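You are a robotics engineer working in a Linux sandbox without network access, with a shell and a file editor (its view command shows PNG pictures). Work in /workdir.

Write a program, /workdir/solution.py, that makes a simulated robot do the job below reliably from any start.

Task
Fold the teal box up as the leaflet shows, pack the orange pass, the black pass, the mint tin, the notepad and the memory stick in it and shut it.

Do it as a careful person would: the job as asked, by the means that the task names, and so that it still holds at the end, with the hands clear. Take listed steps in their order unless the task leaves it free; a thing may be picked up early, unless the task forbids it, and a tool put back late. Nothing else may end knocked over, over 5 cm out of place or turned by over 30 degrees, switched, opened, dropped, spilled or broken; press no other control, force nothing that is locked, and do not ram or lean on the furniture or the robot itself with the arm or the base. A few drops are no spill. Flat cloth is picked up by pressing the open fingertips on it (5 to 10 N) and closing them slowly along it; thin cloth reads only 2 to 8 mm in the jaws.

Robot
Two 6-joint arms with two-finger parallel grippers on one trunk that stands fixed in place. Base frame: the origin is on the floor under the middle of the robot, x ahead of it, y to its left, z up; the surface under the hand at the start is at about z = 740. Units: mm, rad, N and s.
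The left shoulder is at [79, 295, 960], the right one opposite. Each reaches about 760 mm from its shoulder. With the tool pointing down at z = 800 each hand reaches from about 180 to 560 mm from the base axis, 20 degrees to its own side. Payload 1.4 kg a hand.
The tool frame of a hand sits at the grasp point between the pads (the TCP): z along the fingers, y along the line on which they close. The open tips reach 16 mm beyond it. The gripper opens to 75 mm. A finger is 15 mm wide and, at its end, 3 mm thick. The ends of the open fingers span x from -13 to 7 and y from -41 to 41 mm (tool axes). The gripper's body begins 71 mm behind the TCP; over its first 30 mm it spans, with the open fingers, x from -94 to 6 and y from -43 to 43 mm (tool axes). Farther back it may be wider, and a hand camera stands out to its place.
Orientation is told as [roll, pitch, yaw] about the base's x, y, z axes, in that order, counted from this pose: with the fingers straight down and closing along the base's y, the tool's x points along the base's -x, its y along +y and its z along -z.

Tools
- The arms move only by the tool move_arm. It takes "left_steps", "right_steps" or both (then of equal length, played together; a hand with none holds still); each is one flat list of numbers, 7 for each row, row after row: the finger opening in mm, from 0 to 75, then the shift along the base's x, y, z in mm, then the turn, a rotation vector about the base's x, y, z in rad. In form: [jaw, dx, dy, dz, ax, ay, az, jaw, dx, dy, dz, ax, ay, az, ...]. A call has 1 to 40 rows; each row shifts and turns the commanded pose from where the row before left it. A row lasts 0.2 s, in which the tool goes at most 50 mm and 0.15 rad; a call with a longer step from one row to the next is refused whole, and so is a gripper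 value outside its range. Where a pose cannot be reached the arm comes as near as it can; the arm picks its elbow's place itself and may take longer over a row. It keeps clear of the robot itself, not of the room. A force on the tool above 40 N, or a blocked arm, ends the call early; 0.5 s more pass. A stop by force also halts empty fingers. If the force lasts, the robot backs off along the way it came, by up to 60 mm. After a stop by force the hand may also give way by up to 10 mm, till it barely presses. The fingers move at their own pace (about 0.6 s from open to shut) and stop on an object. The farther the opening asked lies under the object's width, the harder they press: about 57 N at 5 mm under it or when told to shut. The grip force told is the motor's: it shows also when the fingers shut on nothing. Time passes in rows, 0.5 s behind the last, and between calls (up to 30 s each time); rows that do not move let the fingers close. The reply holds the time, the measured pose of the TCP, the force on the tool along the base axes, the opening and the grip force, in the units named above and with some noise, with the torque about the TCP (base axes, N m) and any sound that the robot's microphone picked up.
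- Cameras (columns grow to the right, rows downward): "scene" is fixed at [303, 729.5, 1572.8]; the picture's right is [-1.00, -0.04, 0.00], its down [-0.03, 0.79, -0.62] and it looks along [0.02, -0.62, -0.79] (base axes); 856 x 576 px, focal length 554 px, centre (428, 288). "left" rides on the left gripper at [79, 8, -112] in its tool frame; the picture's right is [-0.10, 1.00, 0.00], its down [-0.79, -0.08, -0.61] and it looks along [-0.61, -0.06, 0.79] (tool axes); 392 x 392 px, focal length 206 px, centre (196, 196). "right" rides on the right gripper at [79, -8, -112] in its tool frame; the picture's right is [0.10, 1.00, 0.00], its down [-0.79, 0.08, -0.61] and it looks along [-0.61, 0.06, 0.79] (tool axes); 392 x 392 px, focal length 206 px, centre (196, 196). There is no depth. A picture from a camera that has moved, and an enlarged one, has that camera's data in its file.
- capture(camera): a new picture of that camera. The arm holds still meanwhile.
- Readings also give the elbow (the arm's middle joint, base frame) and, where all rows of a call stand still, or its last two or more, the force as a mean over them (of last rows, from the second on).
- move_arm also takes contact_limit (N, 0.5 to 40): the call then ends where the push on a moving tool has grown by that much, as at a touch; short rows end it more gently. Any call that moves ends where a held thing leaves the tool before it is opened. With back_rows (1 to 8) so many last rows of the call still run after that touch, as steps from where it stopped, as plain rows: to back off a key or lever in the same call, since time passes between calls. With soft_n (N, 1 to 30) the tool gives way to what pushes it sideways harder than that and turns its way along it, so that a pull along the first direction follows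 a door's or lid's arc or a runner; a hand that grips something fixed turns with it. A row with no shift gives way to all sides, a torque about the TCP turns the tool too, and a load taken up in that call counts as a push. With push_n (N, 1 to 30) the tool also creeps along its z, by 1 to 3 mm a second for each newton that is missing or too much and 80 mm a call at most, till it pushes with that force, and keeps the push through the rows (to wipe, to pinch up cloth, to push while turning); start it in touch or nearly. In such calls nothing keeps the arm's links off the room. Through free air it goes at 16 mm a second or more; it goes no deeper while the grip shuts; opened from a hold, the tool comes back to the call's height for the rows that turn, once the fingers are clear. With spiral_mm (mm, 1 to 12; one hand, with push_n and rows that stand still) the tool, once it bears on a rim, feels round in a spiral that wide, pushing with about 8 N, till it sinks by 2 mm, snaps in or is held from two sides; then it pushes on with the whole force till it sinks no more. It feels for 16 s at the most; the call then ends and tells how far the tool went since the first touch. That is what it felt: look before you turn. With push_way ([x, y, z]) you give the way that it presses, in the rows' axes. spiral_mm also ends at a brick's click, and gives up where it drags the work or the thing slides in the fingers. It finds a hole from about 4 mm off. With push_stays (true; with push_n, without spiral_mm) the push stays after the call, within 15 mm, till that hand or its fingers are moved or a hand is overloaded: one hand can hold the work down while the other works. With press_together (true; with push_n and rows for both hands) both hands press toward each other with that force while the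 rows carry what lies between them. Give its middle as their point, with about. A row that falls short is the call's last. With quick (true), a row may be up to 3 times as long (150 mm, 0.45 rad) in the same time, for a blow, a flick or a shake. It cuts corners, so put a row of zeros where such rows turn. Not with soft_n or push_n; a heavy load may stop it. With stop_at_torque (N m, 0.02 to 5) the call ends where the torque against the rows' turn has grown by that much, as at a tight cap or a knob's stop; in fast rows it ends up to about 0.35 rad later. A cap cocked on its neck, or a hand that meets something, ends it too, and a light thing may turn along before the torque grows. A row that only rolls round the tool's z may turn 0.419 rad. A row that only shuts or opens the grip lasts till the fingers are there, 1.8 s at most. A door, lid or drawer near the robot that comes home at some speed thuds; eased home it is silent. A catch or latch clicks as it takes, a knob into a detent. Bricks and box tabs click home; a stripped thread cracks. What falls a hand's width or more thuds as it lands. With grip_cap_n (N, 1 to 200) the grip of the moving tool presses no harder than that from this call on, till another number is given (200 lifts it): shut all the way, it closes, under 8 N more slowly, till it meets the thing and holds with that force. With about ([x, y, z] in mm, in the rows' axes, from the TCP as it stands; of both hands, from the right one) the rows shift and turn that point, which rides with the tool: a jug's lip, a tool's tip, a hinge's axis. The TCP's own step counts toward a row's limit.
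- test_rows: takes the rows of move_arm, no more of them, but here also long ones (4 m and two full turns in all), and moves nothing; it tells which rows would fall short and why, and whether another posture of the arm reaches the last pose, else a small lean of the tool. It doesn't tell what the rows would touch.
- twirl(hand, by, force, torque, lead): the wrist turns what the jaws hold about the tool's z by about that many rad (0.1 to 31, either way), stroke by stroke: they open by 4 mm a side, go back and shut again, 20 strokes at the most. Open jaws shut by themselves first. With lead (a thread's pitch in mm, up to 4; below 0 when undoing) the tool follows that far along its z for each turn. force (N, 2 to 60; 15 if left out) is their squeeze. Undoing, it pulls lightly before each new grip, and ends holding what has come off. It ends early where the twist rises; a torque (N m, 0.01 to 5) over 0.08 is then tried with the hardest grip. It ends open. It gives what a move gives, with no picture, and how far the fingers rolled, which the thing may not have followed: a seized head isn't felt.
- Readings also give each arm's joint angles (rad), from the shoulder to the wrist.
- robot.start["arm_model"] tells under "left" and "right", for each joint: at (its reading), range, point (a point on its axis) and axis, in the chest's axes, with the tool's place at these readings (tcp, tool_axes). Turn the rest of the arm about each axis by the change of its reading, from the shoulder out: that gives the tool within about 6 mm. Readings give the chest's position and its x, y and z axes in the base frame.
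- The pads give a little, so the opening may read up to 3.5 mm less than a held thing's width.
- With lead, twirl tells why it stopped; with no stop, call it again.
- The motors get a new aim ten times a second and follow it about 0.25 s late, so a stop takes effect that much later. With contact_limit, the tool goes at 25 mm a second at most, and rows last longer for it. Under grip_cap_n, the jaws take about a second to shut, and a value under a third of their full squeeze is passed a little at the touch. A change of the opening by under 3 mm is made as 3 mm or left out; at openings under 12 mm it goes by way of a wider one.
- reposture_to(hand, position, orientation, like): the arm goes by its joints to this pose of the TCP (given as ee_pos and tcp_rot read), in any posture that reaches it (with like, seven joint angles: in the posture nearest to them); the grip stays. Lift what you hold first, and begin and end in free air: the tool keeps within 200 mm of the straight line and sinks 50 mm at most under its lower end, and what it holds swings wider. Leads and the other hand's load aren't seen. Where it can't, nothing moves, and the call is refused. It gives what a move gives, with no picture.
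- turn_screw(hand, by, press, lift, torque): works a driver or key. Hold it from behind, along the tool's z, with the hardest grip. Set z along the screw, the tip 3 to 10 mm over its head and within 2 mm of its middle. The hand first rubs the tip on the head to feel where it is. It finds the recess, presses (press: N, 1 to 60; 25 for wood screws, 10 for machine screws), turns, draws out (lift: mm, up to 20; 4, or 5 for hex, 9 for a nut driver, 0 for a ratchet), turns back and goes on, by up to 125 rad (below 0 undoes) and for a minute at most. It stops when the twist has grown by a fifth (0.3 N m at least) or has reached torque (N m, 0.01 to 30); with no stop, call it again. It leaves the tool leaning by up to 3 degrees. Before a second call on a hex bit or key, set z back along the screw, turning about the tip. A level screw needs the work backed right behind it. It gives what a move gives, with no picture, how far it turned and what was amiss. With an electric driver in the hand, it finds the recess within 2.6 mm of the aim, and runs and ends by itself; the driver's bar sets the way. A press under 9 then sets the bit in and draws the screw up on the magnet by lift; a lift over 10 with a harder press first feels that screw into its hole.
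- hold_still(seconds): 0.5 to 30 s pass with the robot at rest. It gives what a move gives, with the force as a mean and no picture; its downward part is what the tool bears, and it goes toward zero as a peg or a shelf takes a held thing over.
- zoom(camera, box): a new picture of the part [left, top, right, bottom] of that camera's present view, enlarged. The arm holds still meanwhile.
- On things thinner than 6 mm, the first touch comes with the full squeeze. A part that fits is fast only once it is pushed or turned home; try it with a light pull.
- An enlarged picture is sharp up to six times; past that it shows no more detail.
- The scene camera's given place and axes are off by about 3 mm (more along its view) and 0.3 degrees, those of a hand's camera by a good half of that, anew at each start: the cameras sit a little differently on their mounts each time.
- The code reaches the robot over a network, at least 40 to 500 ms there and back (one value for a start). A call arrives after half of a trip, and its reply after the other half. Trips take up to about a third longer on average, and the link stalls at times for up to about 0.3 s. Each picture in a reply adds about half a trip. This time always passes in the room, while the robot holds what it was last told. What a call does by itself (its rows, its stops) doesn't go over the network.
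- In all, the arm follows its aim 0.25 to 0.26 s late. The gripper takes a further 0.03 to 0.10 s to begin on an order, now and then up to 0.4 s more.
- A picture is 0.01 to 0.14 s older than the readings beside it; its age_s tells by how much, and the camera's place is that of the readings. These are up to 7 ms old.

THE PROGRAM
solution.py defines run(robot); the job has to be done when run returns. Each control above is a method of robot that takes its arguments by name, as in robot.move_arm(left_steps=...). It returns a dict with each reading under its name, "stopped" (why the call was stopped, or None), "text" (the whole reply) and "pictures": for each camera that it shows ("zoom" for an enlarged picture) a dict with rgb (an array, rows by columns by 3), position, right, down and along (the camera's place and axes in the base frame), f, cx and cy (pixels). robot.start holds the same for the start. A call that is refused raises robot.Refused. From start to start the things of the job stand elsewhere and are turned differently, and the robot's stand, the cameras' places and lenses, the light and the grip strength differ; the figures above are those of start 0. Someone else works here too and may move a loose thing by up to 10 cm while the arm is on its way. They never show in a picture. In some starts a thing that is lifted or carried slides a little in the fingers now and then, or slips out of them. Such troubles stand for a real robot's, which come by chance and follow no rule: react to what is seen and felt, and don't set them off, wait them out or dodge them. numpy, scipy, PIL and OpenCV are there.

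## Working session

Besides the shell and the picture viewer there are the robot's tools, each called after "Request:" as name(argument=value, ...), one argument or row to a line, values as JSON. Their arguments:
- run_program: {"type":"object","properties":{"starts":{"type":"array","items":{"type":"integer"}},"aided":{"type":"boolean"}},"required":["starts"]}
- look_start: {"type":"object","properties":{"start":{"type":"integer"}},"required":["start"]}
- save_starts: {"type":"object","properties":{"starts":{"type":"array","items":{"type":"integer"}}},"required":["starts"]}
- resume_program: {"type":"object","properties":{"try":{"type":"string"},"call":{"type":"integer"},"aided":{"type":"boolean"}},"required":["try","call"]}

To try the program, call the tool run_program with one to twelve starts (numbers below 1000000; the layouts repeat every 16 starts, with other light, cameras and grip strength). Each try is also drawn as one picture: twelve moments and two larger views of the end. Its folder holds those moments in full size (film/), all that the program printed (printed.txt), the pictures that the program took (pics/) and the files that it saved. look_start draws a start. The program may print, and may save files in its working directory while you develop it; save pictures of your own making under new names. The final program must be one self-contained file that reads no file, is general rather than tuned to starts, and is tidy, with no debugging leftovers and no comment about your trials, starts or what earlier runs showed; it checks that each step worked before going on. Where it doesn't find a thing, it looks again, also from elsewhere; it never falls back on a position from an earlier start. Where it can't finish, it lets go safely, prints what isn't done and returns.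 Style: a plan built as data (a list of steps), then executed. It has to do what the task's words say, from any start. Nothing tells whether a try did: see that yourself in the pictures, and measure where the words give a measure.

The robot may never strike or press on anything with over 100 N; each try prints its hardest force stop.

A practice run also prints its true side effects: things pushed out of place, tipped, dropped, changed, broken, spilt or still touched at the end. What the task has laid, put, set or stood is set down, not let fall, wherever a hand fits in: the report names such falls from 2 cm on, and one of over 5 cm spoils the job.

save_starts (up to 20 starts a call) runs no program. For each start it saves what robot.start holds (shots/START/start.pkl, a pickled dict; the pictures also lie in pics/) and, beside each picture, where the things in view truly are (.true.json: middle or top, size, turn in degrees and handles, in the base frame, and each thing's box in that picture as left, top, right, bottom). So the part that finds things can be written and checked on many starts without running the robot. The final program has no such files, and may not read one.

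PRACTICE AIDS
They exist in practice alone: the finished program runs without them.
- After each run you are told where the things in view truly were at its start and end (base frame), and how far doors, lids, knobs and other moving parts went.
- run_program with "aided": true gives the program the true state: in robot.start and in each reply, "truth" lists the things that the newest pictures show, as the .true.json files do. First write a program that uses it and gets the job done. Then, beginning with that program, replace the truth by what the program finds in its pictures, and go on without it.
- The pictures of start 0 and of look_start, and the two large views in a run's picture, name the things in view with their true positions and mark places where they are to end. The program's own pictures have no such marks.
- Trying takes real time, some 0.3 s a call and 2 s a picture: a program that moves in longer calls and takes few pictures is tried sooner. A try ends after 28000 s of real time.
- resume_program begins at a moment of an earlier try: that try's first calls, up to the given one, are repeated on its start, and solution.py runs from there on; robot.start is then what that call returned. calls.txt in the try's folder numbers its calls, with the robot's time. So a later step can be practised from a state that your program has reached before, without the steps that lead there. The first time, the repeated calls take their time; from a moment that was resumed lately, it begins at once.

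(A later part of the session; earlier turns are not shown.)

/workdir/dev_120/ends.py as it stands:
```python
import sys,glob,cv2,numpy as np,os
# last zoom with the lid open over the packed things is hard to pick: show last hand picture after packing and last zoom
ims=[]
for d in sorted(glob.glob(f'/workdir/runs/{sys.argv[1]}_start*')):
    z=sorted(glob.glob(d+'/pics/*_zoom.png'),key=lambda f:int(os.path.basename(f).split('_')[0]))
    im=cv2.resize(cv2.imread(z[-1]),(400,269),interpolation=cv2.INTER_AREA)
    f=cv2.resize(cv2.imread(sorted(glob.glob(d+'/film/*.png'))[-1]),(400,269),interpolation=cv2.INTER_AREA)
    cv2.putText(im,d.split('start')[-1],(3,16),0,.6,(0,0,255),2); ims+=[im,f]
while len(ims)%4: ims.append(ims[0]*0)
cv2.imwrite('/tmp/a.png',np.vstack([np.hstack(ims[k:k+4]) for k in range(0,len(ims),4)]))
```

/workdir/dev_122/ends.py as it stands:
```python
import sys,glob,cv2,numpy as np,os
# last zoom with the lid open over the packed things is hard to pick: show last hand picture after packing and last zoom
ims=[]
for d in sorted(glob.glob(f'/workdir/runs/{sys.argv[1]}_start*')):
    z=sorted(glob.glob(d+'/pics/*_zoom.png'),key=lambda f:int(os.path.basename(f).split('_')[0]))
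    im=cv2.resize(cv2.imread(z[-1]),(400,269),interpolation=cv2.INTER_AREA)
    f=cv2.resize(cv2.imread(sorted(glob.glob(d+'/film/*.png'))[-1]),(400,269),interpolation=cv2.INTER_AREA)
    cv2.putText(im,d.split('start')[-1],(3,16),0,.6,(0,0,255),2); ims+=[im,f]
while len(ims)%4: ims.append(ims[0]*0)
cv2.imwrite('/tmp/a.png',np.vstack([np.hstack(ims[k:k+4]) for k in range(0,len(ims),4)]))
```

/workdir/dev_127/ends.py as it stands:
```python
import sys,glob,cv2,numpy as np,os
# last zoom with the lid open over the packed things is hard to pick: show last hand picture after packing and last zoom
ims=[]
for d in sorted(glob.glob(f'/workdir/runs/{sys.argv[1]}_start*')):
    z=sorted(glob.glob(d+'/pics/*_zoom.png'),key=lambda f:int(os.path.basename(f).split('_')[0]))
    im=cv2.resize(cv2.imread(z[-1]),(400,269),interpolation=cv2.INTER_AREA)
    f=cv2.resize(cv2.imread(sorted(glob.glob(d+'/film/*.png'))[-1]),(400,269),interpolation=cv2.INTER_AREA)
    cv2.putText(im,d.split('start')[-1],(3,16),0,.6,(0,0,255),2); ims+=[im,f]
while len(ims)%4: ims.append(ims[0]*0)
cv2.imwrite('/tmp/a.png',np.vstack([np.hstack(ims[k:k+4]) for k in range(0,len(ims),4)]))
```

Request:
run_program(
  starts=[400,401,402,403,404,405,406,407,408,409,410,411],
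)

```text
start 400: the program ran to its end; ended at 1462 s after 758 calls; force stops 0; side effects: none; picture: runs/127_start400/film.png
truly, at the start (base frame, mm): teal box middle [365.0, -128.0, 741.0], turned -2.0 degrees; orange pass middle [271.0, -389.0, 748.0], turned -129.0 degrees; teal box inside top [365.0, -126.0, 743.0], turned -2.0 degrees; black pass middle [449.0, -418.0, 748.0], turned 164.0 degrees; mint tin middle [298.0, 353.0, 749.0], turned -4.0 degrees; notepad middle [403.0, 476.0, 749.0], turned -64.0 degrees; memory stick middle [384.0, 349.0, 749.0], turned 103.0 degrees; teal box lid middle [374.0, 104.0, 741.0], turned to 0.0 degrees (shut 90.0, open 0.0); teal box left lid wing middle [252.0, 112.0, 741.0], turned to 0.0 degrees (shut 90.0, open 0.0); teal box lid flap middle [379.0, 212.0, 741.0], turned to 0.0 degrees (shut 90.0, open 0.0); teal box back wall middle [370.0, -9.0, 741.0], turned to -0.0 degrees (shut 90.0, open 0.0); teal box left back ear middle [237.0, -5.0, 741.0], turned to 0.0 degrees (shut 90.0, open 0.0); teal box left side middle [232.0, -122.0, 741.0], turned to 0.0 degrees (shut 90.0, open 0.0); teal box right lid wing middle [497.0, 102.0, 741.0], turned to 0.0 degrees (shut 90.0, open 0.0); teal box front wall middle [360.0, -246.0, 741.0], turned to -0.0 degrees (shut 90.0, open 0.0); teal box left front ear middle [227.0, -239.0, 741.0], turned to -0.0 degrees (shut 90.0, open 0.0)
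truly, at the end (base frame, mm): teal box inside top [386.0, -43.0, 743.0], turned 0.0 degrees; green lanyard head middle [300.0, -789.0, 795.0], turned -90.0 degrees; teal box wall top middle [386.0, -133.0, 795.0], turned to 90.2 degrees (shut 90.0, open 0.0); teal box front wall middle [386.0, -137.0, 768.0], turned to 89.5 degrees (shut 90.0, open 0.0); teal box inner wall middle [386.0, -129.0, 768.0], turned to 89.0 degrees (shut 90.0, open 0.0); teal box lid flap middle [386.0, -125.0, 766.0], turned to 85.7 degrees (shut 90.0, open 0.0)
truly, parts that move: teal box lid turns from 90 (shut) to 0 (open) degrees: 0 at the start, -1.8 to 94.2 on the way, 94.2 at the end; teal box left lid wing turns from 90 (shut) to 0 (open) degrees: 0 at the start, 0 to 155.2 on the way, 90.4 at the end; teal box lid flap turns from 90 (shut) to 0 (open) degrees: 0 at the start, 0 to 135 on the way, 85.7 at the end; teal box back wall turns from 90 (shut) to 0 (open) degrees: -0 at the start, -0.1 to 88 on the way, 88 at the end; teal box left back ear turns from 90 (shut) to 0 (open) degrees: 0 at the start, -75.4 to 154.6 on the way, 91.1 at the end; teal box left side turns from 90 (shut) to 0 (open) degrees: 0 at the start, 0 to 160 on the way, 90.6 at the end; teal box right lid wing turns from 90 (shut) to 0 (open) degrees: 0 at the start, 0 to 156.9 on the way, 93.4 at the end; teal box front wall turns from 90 (shut) to 0 (open) degrees: -0 at the start, -0.1 to 90.5 on the way, 89.5 at the end

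start 401: the program ran to its end; ended at 1823 s after 802 calls; force stops 0; side effects: none; picture: runs/127_start401/film.png
truly, at the start (base frame, mm): teal box middle [402.0, -4.0, 741.0], turned -7.0 degrees; orange pass middle [357.0, -342.0, 748.0], turned 148.0 degrees; teal box inside top [402.0, -2.0, 743.0], turned -7.0 degrees; black pass middle [553.0, -266.0, 748.0], turned 24.0 degrees; mint tin middle [296.0, 429.0, 749.0], turned -62.0 degrees; notepad middle [418.0, 425.0, 749.0], turned 90.0 degrees; memory stick middle [639.0, 374.0, 749.0], turned -112.0 degrees; green lanyard head middle [300.0, -689.0, 795.0], turned -90.0 degrees; long lanyard rest middle [291.0, -765.0, 765.0], turned -90.0 degrees; teal box lid flap middle [446.0, 333.0, 741.0], turned to 0.0 degrees (shut 90.0, open 0.0); teal box inner wall middle [379.0, -180.0, 741.0], turned to -0.0 degrees (shut 90.0, open 0.0); teal box wall top middle [383.0, -151.0, 741.0], turned to -0.0 degrees (shut 90.0, open 0.0); teal box left lid wing middle [310.0, 245.0, 741.0], turned to 0.0 degrees (shut 90.0, open 0.0); teal box front wall middle [387.0, -121.0, 741.0], turned to -0.0 degrees (shut 90.0, open 0.0); teal box right front ear middle [519.0, -138.0, 741.0], turned to -0.0 degrees (shut 90.0, open 0.0); teal box lid middle [432.0, 225.0, 741.0], turned to 0.0 degrees (shut 90.0, open 0.0)
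truly, at the end (base frame, mm): teal box middle [388.0, -18.0, 741.0], turned 1.0 degrees; green lanyard head middle [300.0, -689.0, 795.0], turned -90.0 degrees; long lanyard rest middle [291.0, -765.0, 765.0], turned -90.0 degrees; teal box left front ear middle [312.0, -107.0, 768.0], turned to 89.6 degrees (shut 90.0, open 0.0); teal box wall top middle [389.0, -106.0, 794.0], turned to 94.2 degrees (shut 90.0, open 0.0); teal box front wall middle [389.0, -110.0, 768.0], turned to 89.5 degrees (shut 90.0, open 0.0); teal box inner wall middle [389.0, -103.0, 768.0], turned to 85.0 degrees (shut 90.0, open 0.0); teal box lid flap middle [389.0, -98.0, 766.0], turned to 85.5 degrees (shut 90.0, open 0.0)
truly, parts that move: teal box lid flap turns from 90 (shut) to 0 (open) degrees: 0 at the start, 0 to 130.5 on the way, 85.5 at the end; teal box inner wall turns from 90 (shut) to 0 (open) degrees: -0 at the start, -0 to 106.5 on the way, 85 at the end; teal box wall top turns from 90 (shut) to 0 (open) degrees: -0 at the start, -0 to 107.5 on the way, 94.2 at the end; teal box left lid wing turns from 90 (shut) to 0 (open) degrees: 0 at the start, 0 to 163.5 on the way, 91.3 at the end; teal box front wall turns from 90 (shut) to 0 (open) degrees: -0 at the start, -0.1 to 90.6 on the way, 89.5 at the end; teal box right front ear turns from 90 (shut) to 0 (open) degrees: -0 at the start, -76.7 to 143.3 on the way, 89.6 at the end; teal box lid turns from 90 (shut) to 0 (open) degrees: 0 at the start, -1.7 to 94.4 on the way, 94.3 at the end; teal box left back ear turns from 90 (shut) to 0 (open) degrees: 0 at the start, -47.9 to 153.7 on the way, 89.7 at the end

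start 402: the program ran to its end; ended at 1630 s after 723 calls; force stops 0; side effects: none; picture: runs/127_start402/film.png
truly, at the start (base frame, mm): teal box middle [419.0, -103.0, 741.0], turned -3.0 degrees; orange pass middle [321.0, -409.0, 748.0], turned 29.0 degrees; teal box inside top [419.0, -102.0, 743.0], turned -3.0 degrees; black pass middle [567.0, -400.0, 748.0], turned 39.0 degrees; mint tin middle [531.0, 318.0, 749.0], turned 171.0 degrees; notepad middle [352.0, 313.0, 749.0], turned 52.0 degrees; memory stick middle [613.0, 414.0, 749.0], turned 155.0 degrees; teal box left lid wing middle [308.0, 137.0, 741.0], turned to 0.0 degrees (shut 90.0, open 0.0); teal box left back ear middle [292.0, 21.0, 741.0], turned to 0.0 degrees (shut 90.0, open 0.0); teal box lid middle [431.0, 128.0, 741.0], turned to 0.0 degrees (shut 90.0, open 0.0); teal box back wall middle [425.0, 15.0, 741.0], turned to -0.0 degrees (shut 90.0, open 0.0); teal box lid flap middle [436.0, 236.0, 741.0], turned to 0.0 degrees (shut 90.0, open 0.0); teal box left side middle [286.0, -97.0, 741.0], turned to 0.0 degrees (shut 90.0, open 0.0); teal box right lid wing middle [553.0, 125.0, 741.0], turned to 0.0 degrees (shut 90.0, open 0.0); teal box inner wall middle [410.0, -281.0, 741.0], turned to -0.0 degrees (shut 90.0, open 0.0); teal box right back ear middle [558.0, 7.0, 741.0], turned to 0.0 degrees (shut 90.0, open 0.0)
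truly, at the end (base frame, mm): teal box middle [415.0, -66.0, 741.0], turned 9.0 degrees; teal box inside top [415.0, -65.0, 743.0], turned 9.0 degrees; green lanyard head middle [350.0, -789.0, 795.0], turned -90.0 degrees; teal box wall top middle [430.0, -154.0, 794.0], turned to 91.1 degrees (shut 90.0, open 0.0); teal box front wall middle [430.0, -157.0, 768.0], turned to 89.5 degrees (shut 90.0, open 0.0); teal box inner wall middle [429.0, -150.0, 768.0], turned to 88.2 degrees (shut 90.0, open 0.0)
truly, parts that move: teal box left lid wing turns from 90 (shut) to 0 (open) degrees: 0 at the start, 0 to 159.2 on the way, 90.5 at the end; teal box left back ear turns from 90 (shut) to 0 (open) degrees: 0 at the start, -74.9 to 152.5 on the way, 90.5 at the end; teal box lid turns from 90 (shut) to 0 (open) degrees: 0 at the start, -1.7 to 94.4 on the way, 94.4 at the end; teal box back wall turns from 90 (shut) to 0 (open) degrees: -0 at the start, -0.1 to 90.5 on the way, 87.8 at the end; teal box lid flap turns from 90 (shut) to 0 (open) degrees: 0 at the start, 0 to 135.2 on the way, 85.4 at the end; teal box left side turns from 90 (shut) to 0 (open) degrees: 0 at the start, 0 to 159.8 on the way, 90.5 at the end; teal box right lid wing turns from 90 (shut) to 0 (open) degrees: 0 at the start, 0 to 153.6 on the way, 91.3 at the end; teal box inner wall turns from 90 (shut) to 0 (open) degrees: -0 at the start, -0.1 to 109.8 on the way, 88.2 at the end

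start 403: the program ran to its end; ended at 1817 s after 762 calls; force stops 0; side effects: none; picture: runs/127_start403/film.png
truly, at the start (base frame, mm): teal box middle [374.0, -178.0, 741.0], turned 15.0 degrees; orange pass middle [288.0, -488.0, 748.0], turned 118.0 degrees; teal box inside top [374.0, -176.0, 743.0], turned 15.0 degrees; black pass middle [593.0, -508.0, 748.0], turned 126.0 degrees; mint tin middle [272.0, 257.0, 749.0], turned 60.0 degrees; notepad middle [374.0, 344.0, 749.0], turned 155.0 degrees; memory stick middle [613.0, 230.0, 749.0], turned 9.0 degrees; teal box left side middle [245.0, -211.0, 741.0], turned to 0.0 degrees (shut 90.0, open 0.0); teal box left front ear middle [275.0, -325.0, 741.0], turned to -0.0 degrees (shut 90.0, open 0.0); teal box front wall middle [404.0, -292.0, 741.0], turned to -0.0 degrees (shut 90.0, open 0.0); teal box wall top middle [412.0, -321.0, 741.0], turned to -0.0 degrees (shut 90.0, open 0.0); teal box inner wall middle [419.0, -349.0, 741.0], turned to -0.0 degrees (shut 90.0, open 0.0); teal box left back ear middle [216.0, -98.0, 741.0], turned to 0.0 degrees (shut 90.0, open 0.0); teal box back wall middle [344.0, -63.0, 741.0], turned to -0.0 degrees (shut 90.0, open 0.0); teal box right side middle [503.0, -144.0, 741.0], turned to 0.0 degrees (shut 90.0, open 0.0); teal box right front ear middle [533.0, -257.0, 741.0], turned to -0.0 degrees (shut 90.0, open 0.0)
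truly, at the end (base frame, mm): teal box middle [399.0, -57.0, 741.0], turned -7.0 degrees; teal box wall top middle [388.0, -145.0, 794.0], turned to 92.4 degrees (shut 90.0, open 0.0); teal box front wall middle [388.0, -148.0, 768.0], turned to 89.5 degrees (shut 90.0, open 0.0); teal box inner wall middle [388.0, -141.0, 768.0], turned to 86.9 degrees (shut 90.0, open 0.0); teal box lid flap middle [389.0, -136.0, 768.0], turned to 86.4 degrees (shut 90.0, open 0.0)
truly, parts that move: teal box left side turns from 90 (shut) to 0 (open) degrees: 0 at the start, 0 to 160.1 on the way, 90 at the end; teal box left front ear turns from 90 (shut) to 0 (open) degrees: -0 at the start, -73.4 to 138.3 on the way, 89.6 at the end; teal box front wall turns from 90 (shut) to 0 (open) degrees: -0 at the start, -0.1 to 90.6 on the way, 89.5 at the end; teal box wall top turns from 90 (shut) to 0 (open) degrees: -0 at the start, -0 to 107.6 on the way, 92.4 at the end; teal box inner wall turns from 90 (shut) to 0 (open) degrees: -0 at the start, -0.1 to 109.8 on the way, 86.9 at the end; teal box left back ear turns from 90 (shut) to 0 (open) degrees: 0 at the start, -75.9 to 156.7 on the way, 92.5 at the end; teal box back wall turns from 90 (shut) to 0 (open) degrees: -0 at the start, -0.1 to 88.1 on the way, 88 at the end; teal box right side turns from 90 (shut) to 0 (open) degrees: 0 at the start, 0 to 145.8 on the way, 90.6 at the end

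start 404: the program ran to its end; ended at 1965 s after 840 calls; force stops 0; side effects: none; picture: runs/127_start404/film.png
truly, at the start (base frame, mm): teal box middle [522.0, -85.0, 741.0], turned 32.0 degrees; orange pass middle [418.0, -334.0, 748.0], turned 51.0 degrees; teal box inside top [521.0, -84.0, 743.0], turned 32.0 degrees; black pass middle [631.0, -383.0, 748.0], turned 0.0 degrees; mint tin middle [536.0, 287.0, 749.0], turned -44.0 degrees; notepad middle [651.0, 494.0, 749.0], turned -43.0 degrees; memory stick middle [446.0, 491.0, 749.0], turned 15.0 degrees; teal box left front ear middle [470.0, -255.0, 741.0], turned to -0.0 degrees (shut 90.0, open 0.0); teal box lid flap middle [344.0, 204.0, 741.0], turned to 0.0 degrees (shut 90.0, open 0.0); teal box left side middle [408.0, -155.0, 741.0], turned to 0.0 degrees (shut 90.0, open 0.0); green lanyard head middle [450.0, -739.0, 795.0], turned -90.0 degrees
truly, at the end (base frame, mm): teal box middle [515.0, -14.0, 741.0], turned -19.0 degrees; green lanyard head middle [450.0, -739.0, 795.0], turned -90.0 degrees; pass sleeve middle [350.0, -811.0, 784.0], turned -90.0 degrees; long lanyard rest middle [441.0, -815.0, 765.0], turned -90.0 degrees
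truly, parts that move: teal box left front ear turns from 90 (shut) to 0 (open) degrees: -0 at the start, -72.3 to 144.1 on the way, 89.6 at the end; teal box lid flap turns from 90 (shut) to 0 (open) degrees: 0 at the start, 0 to 136.5 on the way, 85.4 at the end; teal box left side turns from 90 (shut) to 0 (open) degrees: 0 at the start, 0 to 159.5 on the way, 90.5 at the end; teal box right lid wing turns from 90 (shut) to 0 (open) degrees: 0 at the start, 0 to 157.5 on the way, 91.1 at the end; teal box lid turns from 90 (shut) to 0 (open) degrees: -0 at the start, -1.6 to 94.4 on the way, 94.4 at the end; teal box back wall turns from 90 (shut) to 0 (open) degrees: -0 at the start, -0.1 to 90.5 on the way, 87.7 at the end; teal box left lid wing turns from 90 (shut) to 0 (open) degrees: 0 at the start, 0 to 159.2 on the way, 90.8 at the end; teal box left back ear turns from 90 (shut) to 0 (open) degrees: 0 at the start, -74 to 152.7 on the way, 89.5 at the end

start 405: the program ran to its end; ended at 1613 s after 702 calls; force stops 0; side effects: none; picture: runs/127_start405/film.png
truly, at the start (base frame, mm): teal box middle [357.0, -60.0, 741.0], turned 4.0 degrees; orange pass middle [246.0, -398.0, 748.0], turned 159.0 degrees; teal box inside top [357.0, -59.0, 743.0], turned 4.0 degrees; black pass middle [498.0, -349.0, 748.0], turned 16.0 degrees; mint tin middle [267.0, 475.0, 749.0], turned -72.0 degrees; notepad middle [470.0, 320.0, 749.0], turned 128.0 degrees; memory stick middle [345.0, 509.0, 749.0], turned 81.0 degrees; teal box lid middle [343.0, 170.0, 741.0], turned to 0.0 degrees (shut 90.0, open 0.0); teal box left side middle [224.0, -69.0, 741.0], turned to 0.0 degrees (shut 90.0, open 0.0); teal box lid flap middle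 [336.0, 279.0, 741.0], turned to 0.0 degrees (shut 90.0, open 0.0); teal box left lid wing middle [220.0, 166.0, 741.0], turned to 0.0 degrees (shut 90.0, open 0.0); teal box left front ear middle [232.0, -186.0, 741.0], turned to -0.0 degrees (shut 90.0, open 0.0); teal box right lid wing middle [465.0, 182.0, 741.0], turned to 0.0 degrees (shut 90.0, open 0.0); teal box left back ear middle [217.0, 48.0, 741.0], turned to 0.0 degrees (shut 90.0, open 0.0); teal box back wall middle [350.0, 58.0, 741.0], turned to -0.0 degrees (shut 90.0, open 0.0); teal box front wall middle [365.0, -178.0, 741.0], turned to -0.0 degrees (shut 90.0, open 0.0)
truly, at the end (base frame, mm): teal box middle [398.0, -75.0, 741.0], turned 3.0 degrees; green lanyard head middle [250.0, -739.0, 795.0], turned -90.0 degrees; teal box wall top middle [403.0, -163.0, 795.0], turned to 89.7 degrees (shut 90.0, open 0.0); teal box front wall middle [403.0, -167.0, 768.0], turned to 89.5 degrees (shut 90.0, open 0.0); teal box inner wall middle [403.0, -160.0, 769.0], turned to 89.6 degrees (shut 90.0, open 0.0); long lanyard rest middle [241.0, -815.0, 765.0], turned -90.0 degrees; teal box left side middle [292.0, -81.0, 768.0], turned to 90.5 degrees (shut 90.0, open 0.0)
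truly, parts that move: teal box lid turns from 90 (shut) to 0 (open) degrees: 0 at the start, -1.8 to 94 on the way, 94 at the end; teal box left side turns from 90 (shut) to 0 (open) degrees: 0 at the start, 0 to 160.3 on the way, 90.5 at the end; teal box lid flap turns from 90 (shut) to 0 (open) degrees: 0 at the start, 0 to 133.2 on the way, 85.9 at the end; teal box left lid wing turns from 90 (shut) to 0 (open) degrees: 0 at the start, 0 to 159.3 on the way, 90.6 at the end; teal box left front ear turns from 90 (shut) to 0 (open) degrees: -0 at the start, -74.9 to 142.6 on the way, 89.6 at the end; teal box right lid wing turns from 90 (shut) to 0 (open) degrees: 0 at the start, 0 to 156.4 on the way, 93.1 at the end; teal box left back ear turns from 90 (shut) to 0 (open) degrees: 0 at the start, -76.3 to 153.9 on the way, 91.2 at the end; teal box back wall turns from 90 (shut) to 0 (open) degrees: -0 at the start, -0.1 to 88.2 on the way, 88.2 at the end

start 406: the program ran to its end; ended at 1978 s after 839 calls; force stops 0; side effects: none; picture: runs/127_start406/film.png
truly, at the start (base frame, mm): teal box middle [509.0, 59.0, 741.0], turned 13.0 degrees; orange pass middle [446.0, -266.0, 748.0], turned 48.0 degrees; teal box inside top [508.0, 60.0, 743.0], turned 13.0 degrees; black pass middle [682.0, -235.0, 748.0], turned -95.0 degrees; mint tin middle [541.0, 587.0, 749.0], turned -12.0 degrees; notepad middle [449.0, 536.0, 749.0], turned -7.0 degrees; memory stick middle [704.0, 374.0, 749.0], turned 113.0 degrees; teal box left lid wing middle [336.0, 259.0, 741.0], turned to 0.0 degrees (shut 90.0, open 0.0); teal box left side middle [379.0, 28.0, 741.0], turned to 0.0 degrees (shut 90.0, open 0.0); teal box left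 front ear middle [406.0, -86.0, 741.0], turned to -0.0 degrees (shut 90.0, open 0.0); teal box left back ear middle [352.0, 143.0, 741.0], turned to 0.0 degrees (shut 90.0, open 0.0); teal box lid middle [456.0, 284.0, 741.0], turned to 0.0 degrees (shut 90.0, open 0.0); teal box lid flap middle [431.0, 389.0, 741.0], turned to 0.0 degrees (shut 90.0, open 0.0); teal box back wall middle [482.0, 174.0, 741.0], turned to -0.0 degrees (shut 90.0, open 0.0); teal box front wall middle [535.0, -57.0, 741.0], turned to -0.0 degrees (shut 90.0, open 0.0); teal box wall top middle [542.0, -86.0, 741.0], turned to -0.0 degrees (shut 90.0, open 0.0)
truly, at the end (base frame, mm): teal box middle [509.0, -12.0, 741.0], turned -21.0 degrees; green lanyard head middle [450.0, -689.0, 795.0], turned -90.0 degrees; pass sleeve middle [350.0, -761.0, 784.0], turned -90.0 degrees; long lanyard rest middle [441.0, -765.0, 765.0], turned -90.0 degrees
truly, parts that move: teal box left lid wing turns from 90 (shut) to 0 (open) degrees: 0 at the start, 0 to 156 on the way, 90.2 at the end; teal box left side turns from 90 (shut) to 0 (open) degrees: 0 at the start, 0 to 161 on the way, 90.4 at the end; teal box left front ear turns from 90 (shut) to 0 (open) degrees: -0 at the start, -78.7 to 138.5 on the way, 89.6 at the end; teal box left back ear turns from 90 (shut) to 0 (open) degrees: 0 at the start, -78.7 to 157.4 on the way, 89.5 at the end; teal box lid turns from 90 (shut) to 0 (open) degrees: 0 at the start, -1.5 to 94.4 on the way, 94.3 at the end; teal box lid flap turns from 90 (shut) to 0 (open) degrees: 0 at the start, 0 to 138.3 on the way, 85.4 at the end; teal box back wall turns from 90 (shut) to 0 (open) degrees: -0 at the start, -0.1 to 88.4 on the way, 87.7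 at the end; teal box front wall turns from 90 (shut) to 0 (open) degrees: -0 at the start, -0.1 to 90.5 on the way, 89.5 at the end

start 407: the program ran to its end; ended at 1559 s after 752 calls; force stops 0; side effects: none; picture: runs/127_start407/film.png
truly, at the start (base frame, mm): teal box middle [475.0, -81.0, 741.0], turned -1.0 degrees; orange pass middle [337.0, -441.0, 748.0], turned 43.0 degrees; teal box inside top [475.0, -80.0, 743.0], turned -1.0 degrees; black pass middle [495.0, -419.0, 748.0], turned 125.0 degrees; mint tin middle [306.0, 386.0, 749.0], turned -19.0 degrees; notepad middle [485.0, 536.0, 749.0], turned 55.0 degrees; memory stick middle [650.0, 455.0, 749.0], turned 15.0 degrees; teal box left front ear middle [340.0, -196.0, 741.0], turned to -0.0 degrees (shut 90.0, open 0.0); teal box inner wall middle [472.0, -259.0, 741.0], turned to -0.0 degrees (shut 90.0, open 0.0); green lanyard head middle [350.0, -739.0, 795.0], turned -90.0 degrees; teal box wall top middle [472.0, -229.0, 741.0], turned to -0.0 degrees (shut 90.0, open 0.0); teal box front wall middle [473.0, -200.0, 741.0], turned to -0.0 degrees (shut 90.0, open 0.0); teal box lid flap middle [482.0, 258.0, 741.0], turned to 0.0 degrees (shut 90.0, open 0.0); pass sleeve middle [250.0, -811.0, 784.0], turned -90.0 degrees; teal box left side middle [342.0, -79.0, 741.0], turned to 0.0 degrees (shut 90.0, open 0.0); teal box left lid wing middle [357.0, 156.0, 741.0], turned to 0.0 degrees (shut 90.0, open 0.0)
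truly, at the end (base frame, mm): teal box middle [405.0, -47.0, 741.0], turned 11.0 degrees; green lanyard head middle [350.0, -739.0, 795.0], turned -90.0 degrees; pass sleeve middle [250.0, -811.0, 784.0], turned -90.0 degrees; long lanyard rest middle [341.0, -815.0, 765.0], turned -90.0 degrees; teal box wall top middle [422.0, -134.0, 794.0], turned to 90.7 degrees (shut 90.0, open 0.0); teal box front wall middle [423.0, -137.0, 768.0], turned to 89.5 degrees (shut 90.0, open 0.0); teal box inner wall middle [422.0, -130.0, 768.0], turned to 88.5 degrees (shut 90.0, open 0.0); teal box lid flap middle [421.0, -126.0, 766.0], turned to 85.4 degrees (shut 90.0, open 0.0)
truly, parts that move: teal box left front ear turns from 90 (shut) to 0 (open) degrees: -0 at the start, -73.8 to 138.9 on the way, 89.6 at the end; teal box inner wall turns from 90 (shut) to 0 (open) degrees: -0 at the start, -0.1 to 110.1 on the way, 88.5 at the end; teal box wall top turns from 90 (shut) to 0 (open) degrees: -0 at the start, -0 to 108.1 on the way, 90.7 at the end; teal box front wall turns from 90 (shut) to 0 (open) degrees: -0 at the start, -0.1 to 90.5 on the way, 89.5 at the end; teal box lid flap turns from 90 (shut) to 0 (open) degrees: 0 at the start, 0 to 127 on the way, 85.4 at the end; teal box left side turns from 90 (shut) to 0 (open) degrees: 0 at the start, 0 to 160.2 on the way, 91.3 at the end; teal box left lid wing turns from 90 (shut) to 0 (open) degrees: 0 at the start, 0 to 155.3 on the way, 91 at the end; teal box back wall turns from 90 (shut) to 0 (open) degrees: -0 at the start, -0.1 to 90.5 on the way, 87.8 at the end

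start 408: the program ran to its end; ended at 1406 s after 708 calls; force stops 0; side effects: none; picture: runs/127_start408/film.png
truly, at the start (base frame, mm): teal box middle [386.0, -141.0, 741.0], turned -8.0 degrees; orange pass middle [384.0, -517.0, 748.0], turned -167.0 degrees; teal box inside top [386.0, -140.0, 743.0], turned -8.0 degrees; black pass middle [596.0, -453.0, 748.0], turned 81.0 degrees; mint tin middle [267.0, 304.0, 749.0], turned 138.0 degrees; notepad middle [480.0, 345.0, 749.0], turned -95.0 degrees; memory stick middle [617.0, 251.0, 749.0], turned -170.0 degrees; green lanyard head middle [300.0, -839.0, 795.0], turned -90.0 degrees; teal box inner wall middle [360.0, -317.0, 741.0], turned to -0.0 degrees (shut 90.0, open 0.0); teal box wall top middle [364.0, -288.0, 741.0], turned to -0.0 degrees (shut 90.0, open 0.0); teal box front wall middle [369.0, -258.0, 741.0], turned to -0.0 degrees (shut 90.0, open 0.0); teal box left front ear middle [237.0, -239.0, 741.0], turned to -0.0 degrees (shut 90.0, open 0.0); teal box lid flap middle [434.0, 195.0, 741.0], turned to 0.0 degrees (shut 90.0, open 0.0); long lanyard rest middle [291.0, -915.0, 765.0], turned -90.0 degrees; teal box right front ear middle [500.0, -277.0, 741.0], turned to -0.0 degrees (shut 90.0, open 0.0); teal box left lid wing middle [297.0, 108.0, 741.0], turned to 0.0 degrees (shut 90.0, open 0.0)
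truly, at the end (base frame, mm): teal box middle [365.0, -64.0, 741.0], turned -7.0 degrees; teal box inside top [365.0, -63.0, 743.0], turned -7.0 degrees; teal box wall top middle [354.0, -152.0, 794.0], turned to 90.8 degrees (shut 90.0, open 0.0); teal box front wall middle [353.0, -155.0, 768.0], turned to 89.5 degrees (shut 90.0, open 0.0); teal box inner wall middle [354.0, -148.0, 768.0], turned to 88.4 degrees (shut 90.0, open 0.0); teal box lid flap middle [355.0, -144.0, 766.0], turned to 85.4 degrees (shut 90.0, open 0.0); green lanyard head middle [300.0, -839.0, 795.0], turned -90.0 degrees
truly, parts that move: teal box inner wall turns from 90 (shut) to 0 (open) degrees: -0 at the start, -0 to 110.4 on the way, 88.4 at the end; teal box wall top turns from 90 (shut) to 0 (open) degrees: -0 at the start, -0 to 107.9 on the way, 90.8 at the end; teal box front wall turns from 90 (shut) to 0 (open) degrees: -0 at the start, -0.1 to 90.6 on the way, 89.5 at the end; teal box left front ear turns from 90 (shut) to 0 (open) degrees: -0 at the start, -40.2 to 141.2 on the way, 89.6 at the end; teal box lid flap turns from 90 (shut) to 0 (open) degrees: 0 at the start, 0 to 130.6 on the way, 85.4 at the end; teal box right front ear turns from 90 (shut) to 0 (open) degrees: -0 at the start, -76.3 to 139 on the way, 89.6 at the end; teal box left lid wing turns from 90 (shut) to 0 (open) degrees: 0 at the start, 0 to 159.1 on the way, 90.4 at the end; teal box left side turns from 90 (shut) to 0 (open) degrees: 0 at the start, 0 to 152 on the way, 90.4 at the end

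start 409: the program ran to its end; ended at 1922 s after 837 calls; force stops 0; side effects: none; picture: runs/127_start409/film.png
truly, at the start (base frame, mm): teal box middle [445.0, -4.0, 741.0], turned -12.0 degrees; orange pass middle [350.0, -358.0, 748.0], turned -114.0 degrees; teal box inside top [445.0, -2.0, 743.0], turned -12.0 degrees; black pass middle [497.0, -427.0, 748.0], turned 24.0 degrees; mint tin middle [320.0, 384.0, 749.0], turned 46.0 degrees; notepad middle [396.0, 506.0, 749.0], turned 95.0 degrees; memory stick middle [506.0, 429.0, 749.0], turned 133.0 degrees; teal box left lid wing middle [373.0, 251.0, 741.0], turned to 0.0 degrees (shut 90.0, open 0.0); teal box left back ear middle [338.0, 138.0, 741.0], turned to 0.0 degrees (shut 90.0, open 0.0); teal box lid middle [492.0, 222.0, 741.0], turned to 0.0 degrees (shut 90.0, open 0.0); teal box back wall middle [469.0, 112.0, 741.0], turned to -0.0 degrees (shut 90.0, open 0.0); teal box left side middle [314.0, 23.0, 741.0], turned to 0.0 degrees (shut 90.0, open 0.0); teal box lid flap middle [514.0, 328.0, 741.0], turned to 0.0 degrees (shut 90.0, open 0.0); green lanyard head middle [350.0, -739.0, 795.0], turned -90.0 degrees; teal box right lid wing middle [613.0, 200.0, 741.0], turned to 0.0 degrees (shut 90.0, open 0.0); teal box right back ear middle [599.0, 84.0, 741.0], turned to 0.0 degrees (shut 90.0, open 0.0)
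truly, at the end (base frame, mm): teal box inside top [397.0, -25.0, 743.0], turned 1.0 degrees; green lanyard head middle [350.0, -739.0, 795.0], turned -90.0 degrees; teal box wall top middle [398.0, -115.0, 795.0], turned to 90.3 degrees (shut 90.0, open 0.0); long lanyard rest middle [341.0, -815.0, 765.0], turned -90.0 degrees; teal box front wall middle [398.0, -118.0, 768.0], turned to 89.5 degrees (shut 90.0, open 0.0); teal box inner wall middle [398.0, -111.0, 768.0], turned to 88.9 degrees (shut 90.0, open 0.0); teal box lid flap middle [398.0, -107.0, 766.0], turned to 85.4 degrees (shut 90.0, open 0.0)
truly, parts that move: teal box left lid wing turns from 90 (shut) to 0 (open) degrees: 0 at the start, 0 to 157.3 on the way, 91.9 at the end; teal box left back ear turns from 90 (shut) to 0 (open) degrees: 0 at the start, -75.5 to 153.9 on the way, 90.2 at the end; teal box lid turns from 90 (shut) to 0 (open) degrees: 0 at the start, -1.6 to 94.4 on the way, 94.4 at the end; teal box back wall turns from 90 (shut) to 0 (open) degrees: -0 at the start, -0.1 to 87.8 on the way, 87.8 at the end; teal box left side turns from 90 (shut) to 0 (open) degrees: 0 at the start, 0 to 160 on the way, 90.5 at the end; teal box lid flap turns from 90 (shut) to 0 (open) degrees: 0 at the start, 0 to 136.5 on the way, 85.4 at the end; teal box right lid wing turns from 90 (shut) to 0 (open) degrees: 0 at the start, 0 to 153.9 on the way, 91.5 at the end; teal box right back ear turns from 90 (shut) to 0 (open) degrees: 0 at the start, -76.5 to 167.9 on the way, 90.4 at the end

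start 410: the program ran to its end; ended at 1810 s after 805 calls; force stops 0; side effects: none; picture: runs/127_start410/film.png
truly, at the start (base frame, mm): teal box middle [425.0, 141.0, 741.0], turned 143.0 degrees; orange pass middle [414.0, -241.0, 748.0], turned -172.0 degrees; teal box inside top [424.0, 139.0, 743.0], turned 143.0 degrees; black pass middle [616.0, -221.0, 748.0], turned -101.0 degrees; mint tin middle [332.0, 510.0, 749.0], turned -69.0 degrees; notepad middle [540.0, 431.0, 749.0], turned -12.0 degrees; memory stick middle [427.0, 521.0, 749.0], turned 106.0 degrees; teal box lid middle [285.0, -43.0, 741.0], turned to -0.0 degrees (shut 90.0, open 0.0); teal box right lid wing middle [185.0, 29.0, 741.0], turned to 0.0 degrees (shut 90.0, open 0.0); teal box lid flap middle [219.0, -129.0, 741.0], turned to 0.0 degrees (shut 90.0, open 0.0); teal box back wall middle [354.0, 47.0, 741.0], turned to -0.0 degrees (shut 90.0, open 0.0); teal box left lid wing middle [381.0, -120.0, 741.0], turned to 0.0 degrees (shut 90.0, open 0.0); teal box right back ear middle [248.0, 128.0, 741.0], turned to 0.0 degrees (shut 90.0, open 0.0); teal box left back ear middle [460.0, -33.0, 741.0], turned to 0.0 degrees (shut 90.0, open 0.0); teal box right side middle [319.0, 222.0, 741.0], turned to 0.0 degrees (shut 90.0, open 0.0); teal box left side middle [531.0, 60.0, 741.0], turned to 0.0 degrees (shut 90.0, open 0.0)
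truly, at the end (base frame, mm): teal box middle [398.0, 83.0, 741.0], turned 178.0 degrees; teal box inside top [398.0, 82.0, 743.0], turned 178.0 degrees; green lanyard head middle [350.0, -689.0, 795.0], turned -90.0 degrees; pass sleeve middle [250.0, -761.0, 784.0], turned -90.0 degrees; teal box wall top middle [401.0, 172.0, 794.0], turned to 90.6 degrees (shut 90.0, open 0.0); long lanyard rest middle [341.0, -765.0, 765.0], turned -90.0 degrees; teal box front wall middle [401.0, 175.0, 768.0], turned to 89.5 degrees (shut 90.0, open 0.0); teal box inner wall middle [401.0, 168.0, 768.0], turned to 88.6 degrees (shut 90.0, open 0.0); teal box lid flap middle [401.0, 163.0, 766.0], turned to 85.4 degrees (shut 90.0, open 0.0); teal box right side middle [292.0, 87.0, 768.0], turned to 90.4 degrees (shut 90.0, open 0.0); teal box right lid wing middle [296.0, 83.0, 770.0], turned to 89.8 degrees (shut 90.0, open 0.0)
truly, parts that move: teal box lid turns from 90 (shut) to 0 (open) degrees: -0 at the start, -1.9 to 94.4 on the way, 94.4 at the end; teal box right lid wing turns from 90 (shut) to 0 (open) degrees: 0 at the start, 0 to 151 on the way, 89.8 at the end; teal box lid flap turns from 90 (shut) to 0 (open) degrees: 0 at the start, 0 to 127.8 on the way, 85.4 at the end; teal box back wall turns from 90 (shut) to 0 (open) degrees: -0 at the start, -0.1 to 87.8 on the way, 87.8 at the end; teal box left lid wing turns from 90 (shut) to 0 (open) degrees: 0 at the start, 0 to 159.3 on the way, 90.2 at the end; teal box right back ear turns from 90 (shut) to 0 (open) degrees: 0 at the start, -74.3 to 153.3 on the way, 89.9 at the end; teal box left back ear turns from 90 (shut) to 0 (open) degrees: 0 at the start, -75.9 to 169.2 on the way, 90.1 at the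 end; teal box right side turns from 90 (shut) to 0 (open) degrees: 0 at the start, 0 to 159.6 on the way, 90.4 at the end

start 411: the program ran to its end; ended at 1492 s after 744 calls; force stops 0; side effects: none; picture: runs/127_start411/film.png
truly, at the start (base frame, mm): teal box middle [326.0, -21.0, 741.0], turned 3.0 degrees; orange pass middle [248.0, -390.0, 748.0], turned -22.0 degrees; teal box inside top [326.0, -19.0, 743.0], turned 3.0 degrees; black pass middle [375.0, -315.0, 748.0], turned -23.0 degrees; mint tin middle [506.0, 480.0, 749.0], turned 124.0 degrees; notepad middle [488.0, 349.0, 749.0], turned 118.0 degrees; memory stick middle [324.0, 481.0, 749.0], turned 124.0 degrees; teal box left side middle [193.0, -26.0, 741.0], turned to 0.0 degrees (shut 90.0, open 0.0); teal box front wall middle [331.0, -139.0, 741.0], turned to -0.0 degrees (shut 90.0, open 0.0); teal box left front ear middle [198.0, -144.0, 741.0], turned to -0.0 degrees (shut 90.0, open 0.0); teal box wall top middle [332.0, -169.0, 741.0], turned to -0.0 degrees (shut 90.0, open 0.0); teal box lid middle [316.0, 210.0, 741.0], turned to 0.0 degrees (shut 90.0, open 0.0); teal box back wall middle [321.0, 98.0, 741.0], turned to -0.0 degrees (shut 90.0, open 0.0); teal box inner wall middle [334.0, -198.0, 741.0], turned to -0.0 degrees (shut 90.0, open 0.0); teal box left back ear middle [188.0, 91.0, 741.0], turned to 0.0 degrees (shut 90.0, open 0.0); teal box lid flap middle [311.0, 319.0, 741.0], turned to 0.0 degrees (shut 90.0, open 0.0)
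truly, at the end (base frame, mm): teal box middle [395.0, -43.0, 741.0], turned 2.0 degrees; teal box inside top [395.0, -41.0, 743.0], turned 2.0 degrees; green lanyard head middle [250.0, -689.0, 795.0], turned -90.0 degrees; pass sleeve middle [150.0, -761.0, 784.0], turned -90.0 degrees; long lanyard rest middle [241.0, -765.0, 765.0], turned -90.0 degrees; teal box left front ear middle [322.0, -134.0, 768.0], turned to 89.6 degrees (shut 90.0, open 0.0); teal box wall top middle [399.0, -132.0, 795.0], turned to 88.5 degrees (shut 90.0, open 0.0); teal box front wall middle [399.0, -135.0, 768.0], turned to 89.5 degrees (shut 90.0, open 0.0); teal box inner wall middle [399.0, -128.0, 769.0], turned to 90.7 degrees (shut 90.0, open 0.0); teal box lid flap middle [398.0, -123.0, 766.0], turned to 85.6 degrees (shut 90.0, open 0.0)
truly, parts that move: teal box left side turns from 90 (shut) to 0 (open) degrees: 0 at the start, 0 to 152.2 on the way, 90.3 at the end; teal box front wall turns from 90 (shut) to 0 (open) degrees: -0 at the start, -0.1 to 90.6 on the way, 89.5 at the end; teal box left front ear turns from 90 (shut) to 0 (open) degrees: -0 at the start, -40.6 to 141 on the way, 89.6 at the end; teal box wall top turns from 90 (shut) to 0 (open) degrees: -0 at the start, -0 to 102.8 on the way, 88.5 at the end; teal box lid turns from 90 (shut) to 0 (open) degrees: 0 at the start, -1.7 to 94.3 on the way, 94.2 at the end; teal box back wall turns from 90 (shut) to 0 (open) degrees: -0 at the start, -0.1 to 90.5 on the way, 87.9 at the end; teal box inner wall turns from 90 (shut) to 0 (open) degrees: -0 at the start, -1 to 110.1 on the way, 90.7 at the end; teal box left back ear turns from 90 (shut) to 0 (open) degrees: 0 at the start, -49.6 to 154.6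 on the way, 91.2 at the end
```

```bash
cd /workdir; for d in runs/127_start*; do echo -n "$d: "; cat $d/printed.txt; echo; done; cd dev; python3 packed.py 127; cp /tmp/a.png /tmp/b.png; python3 ends.py 127; df -h /workdir | tail -1; du -sh /workdir/runs
```

```text
runs/127_start400: 
runs/127_start401: 
runs/127_start402: 
runs/127_start403: 
runs/127_start404: 
runs/127_start405: 
runs/127_start406: 
runs/127_start407: 
runs/127_start408: 
runs/127_start409: 
runs/127_start410: 
runs/127_start411: 
/dev/vda        252G   71G   11G  87% /
69G	/workdir/runs
```

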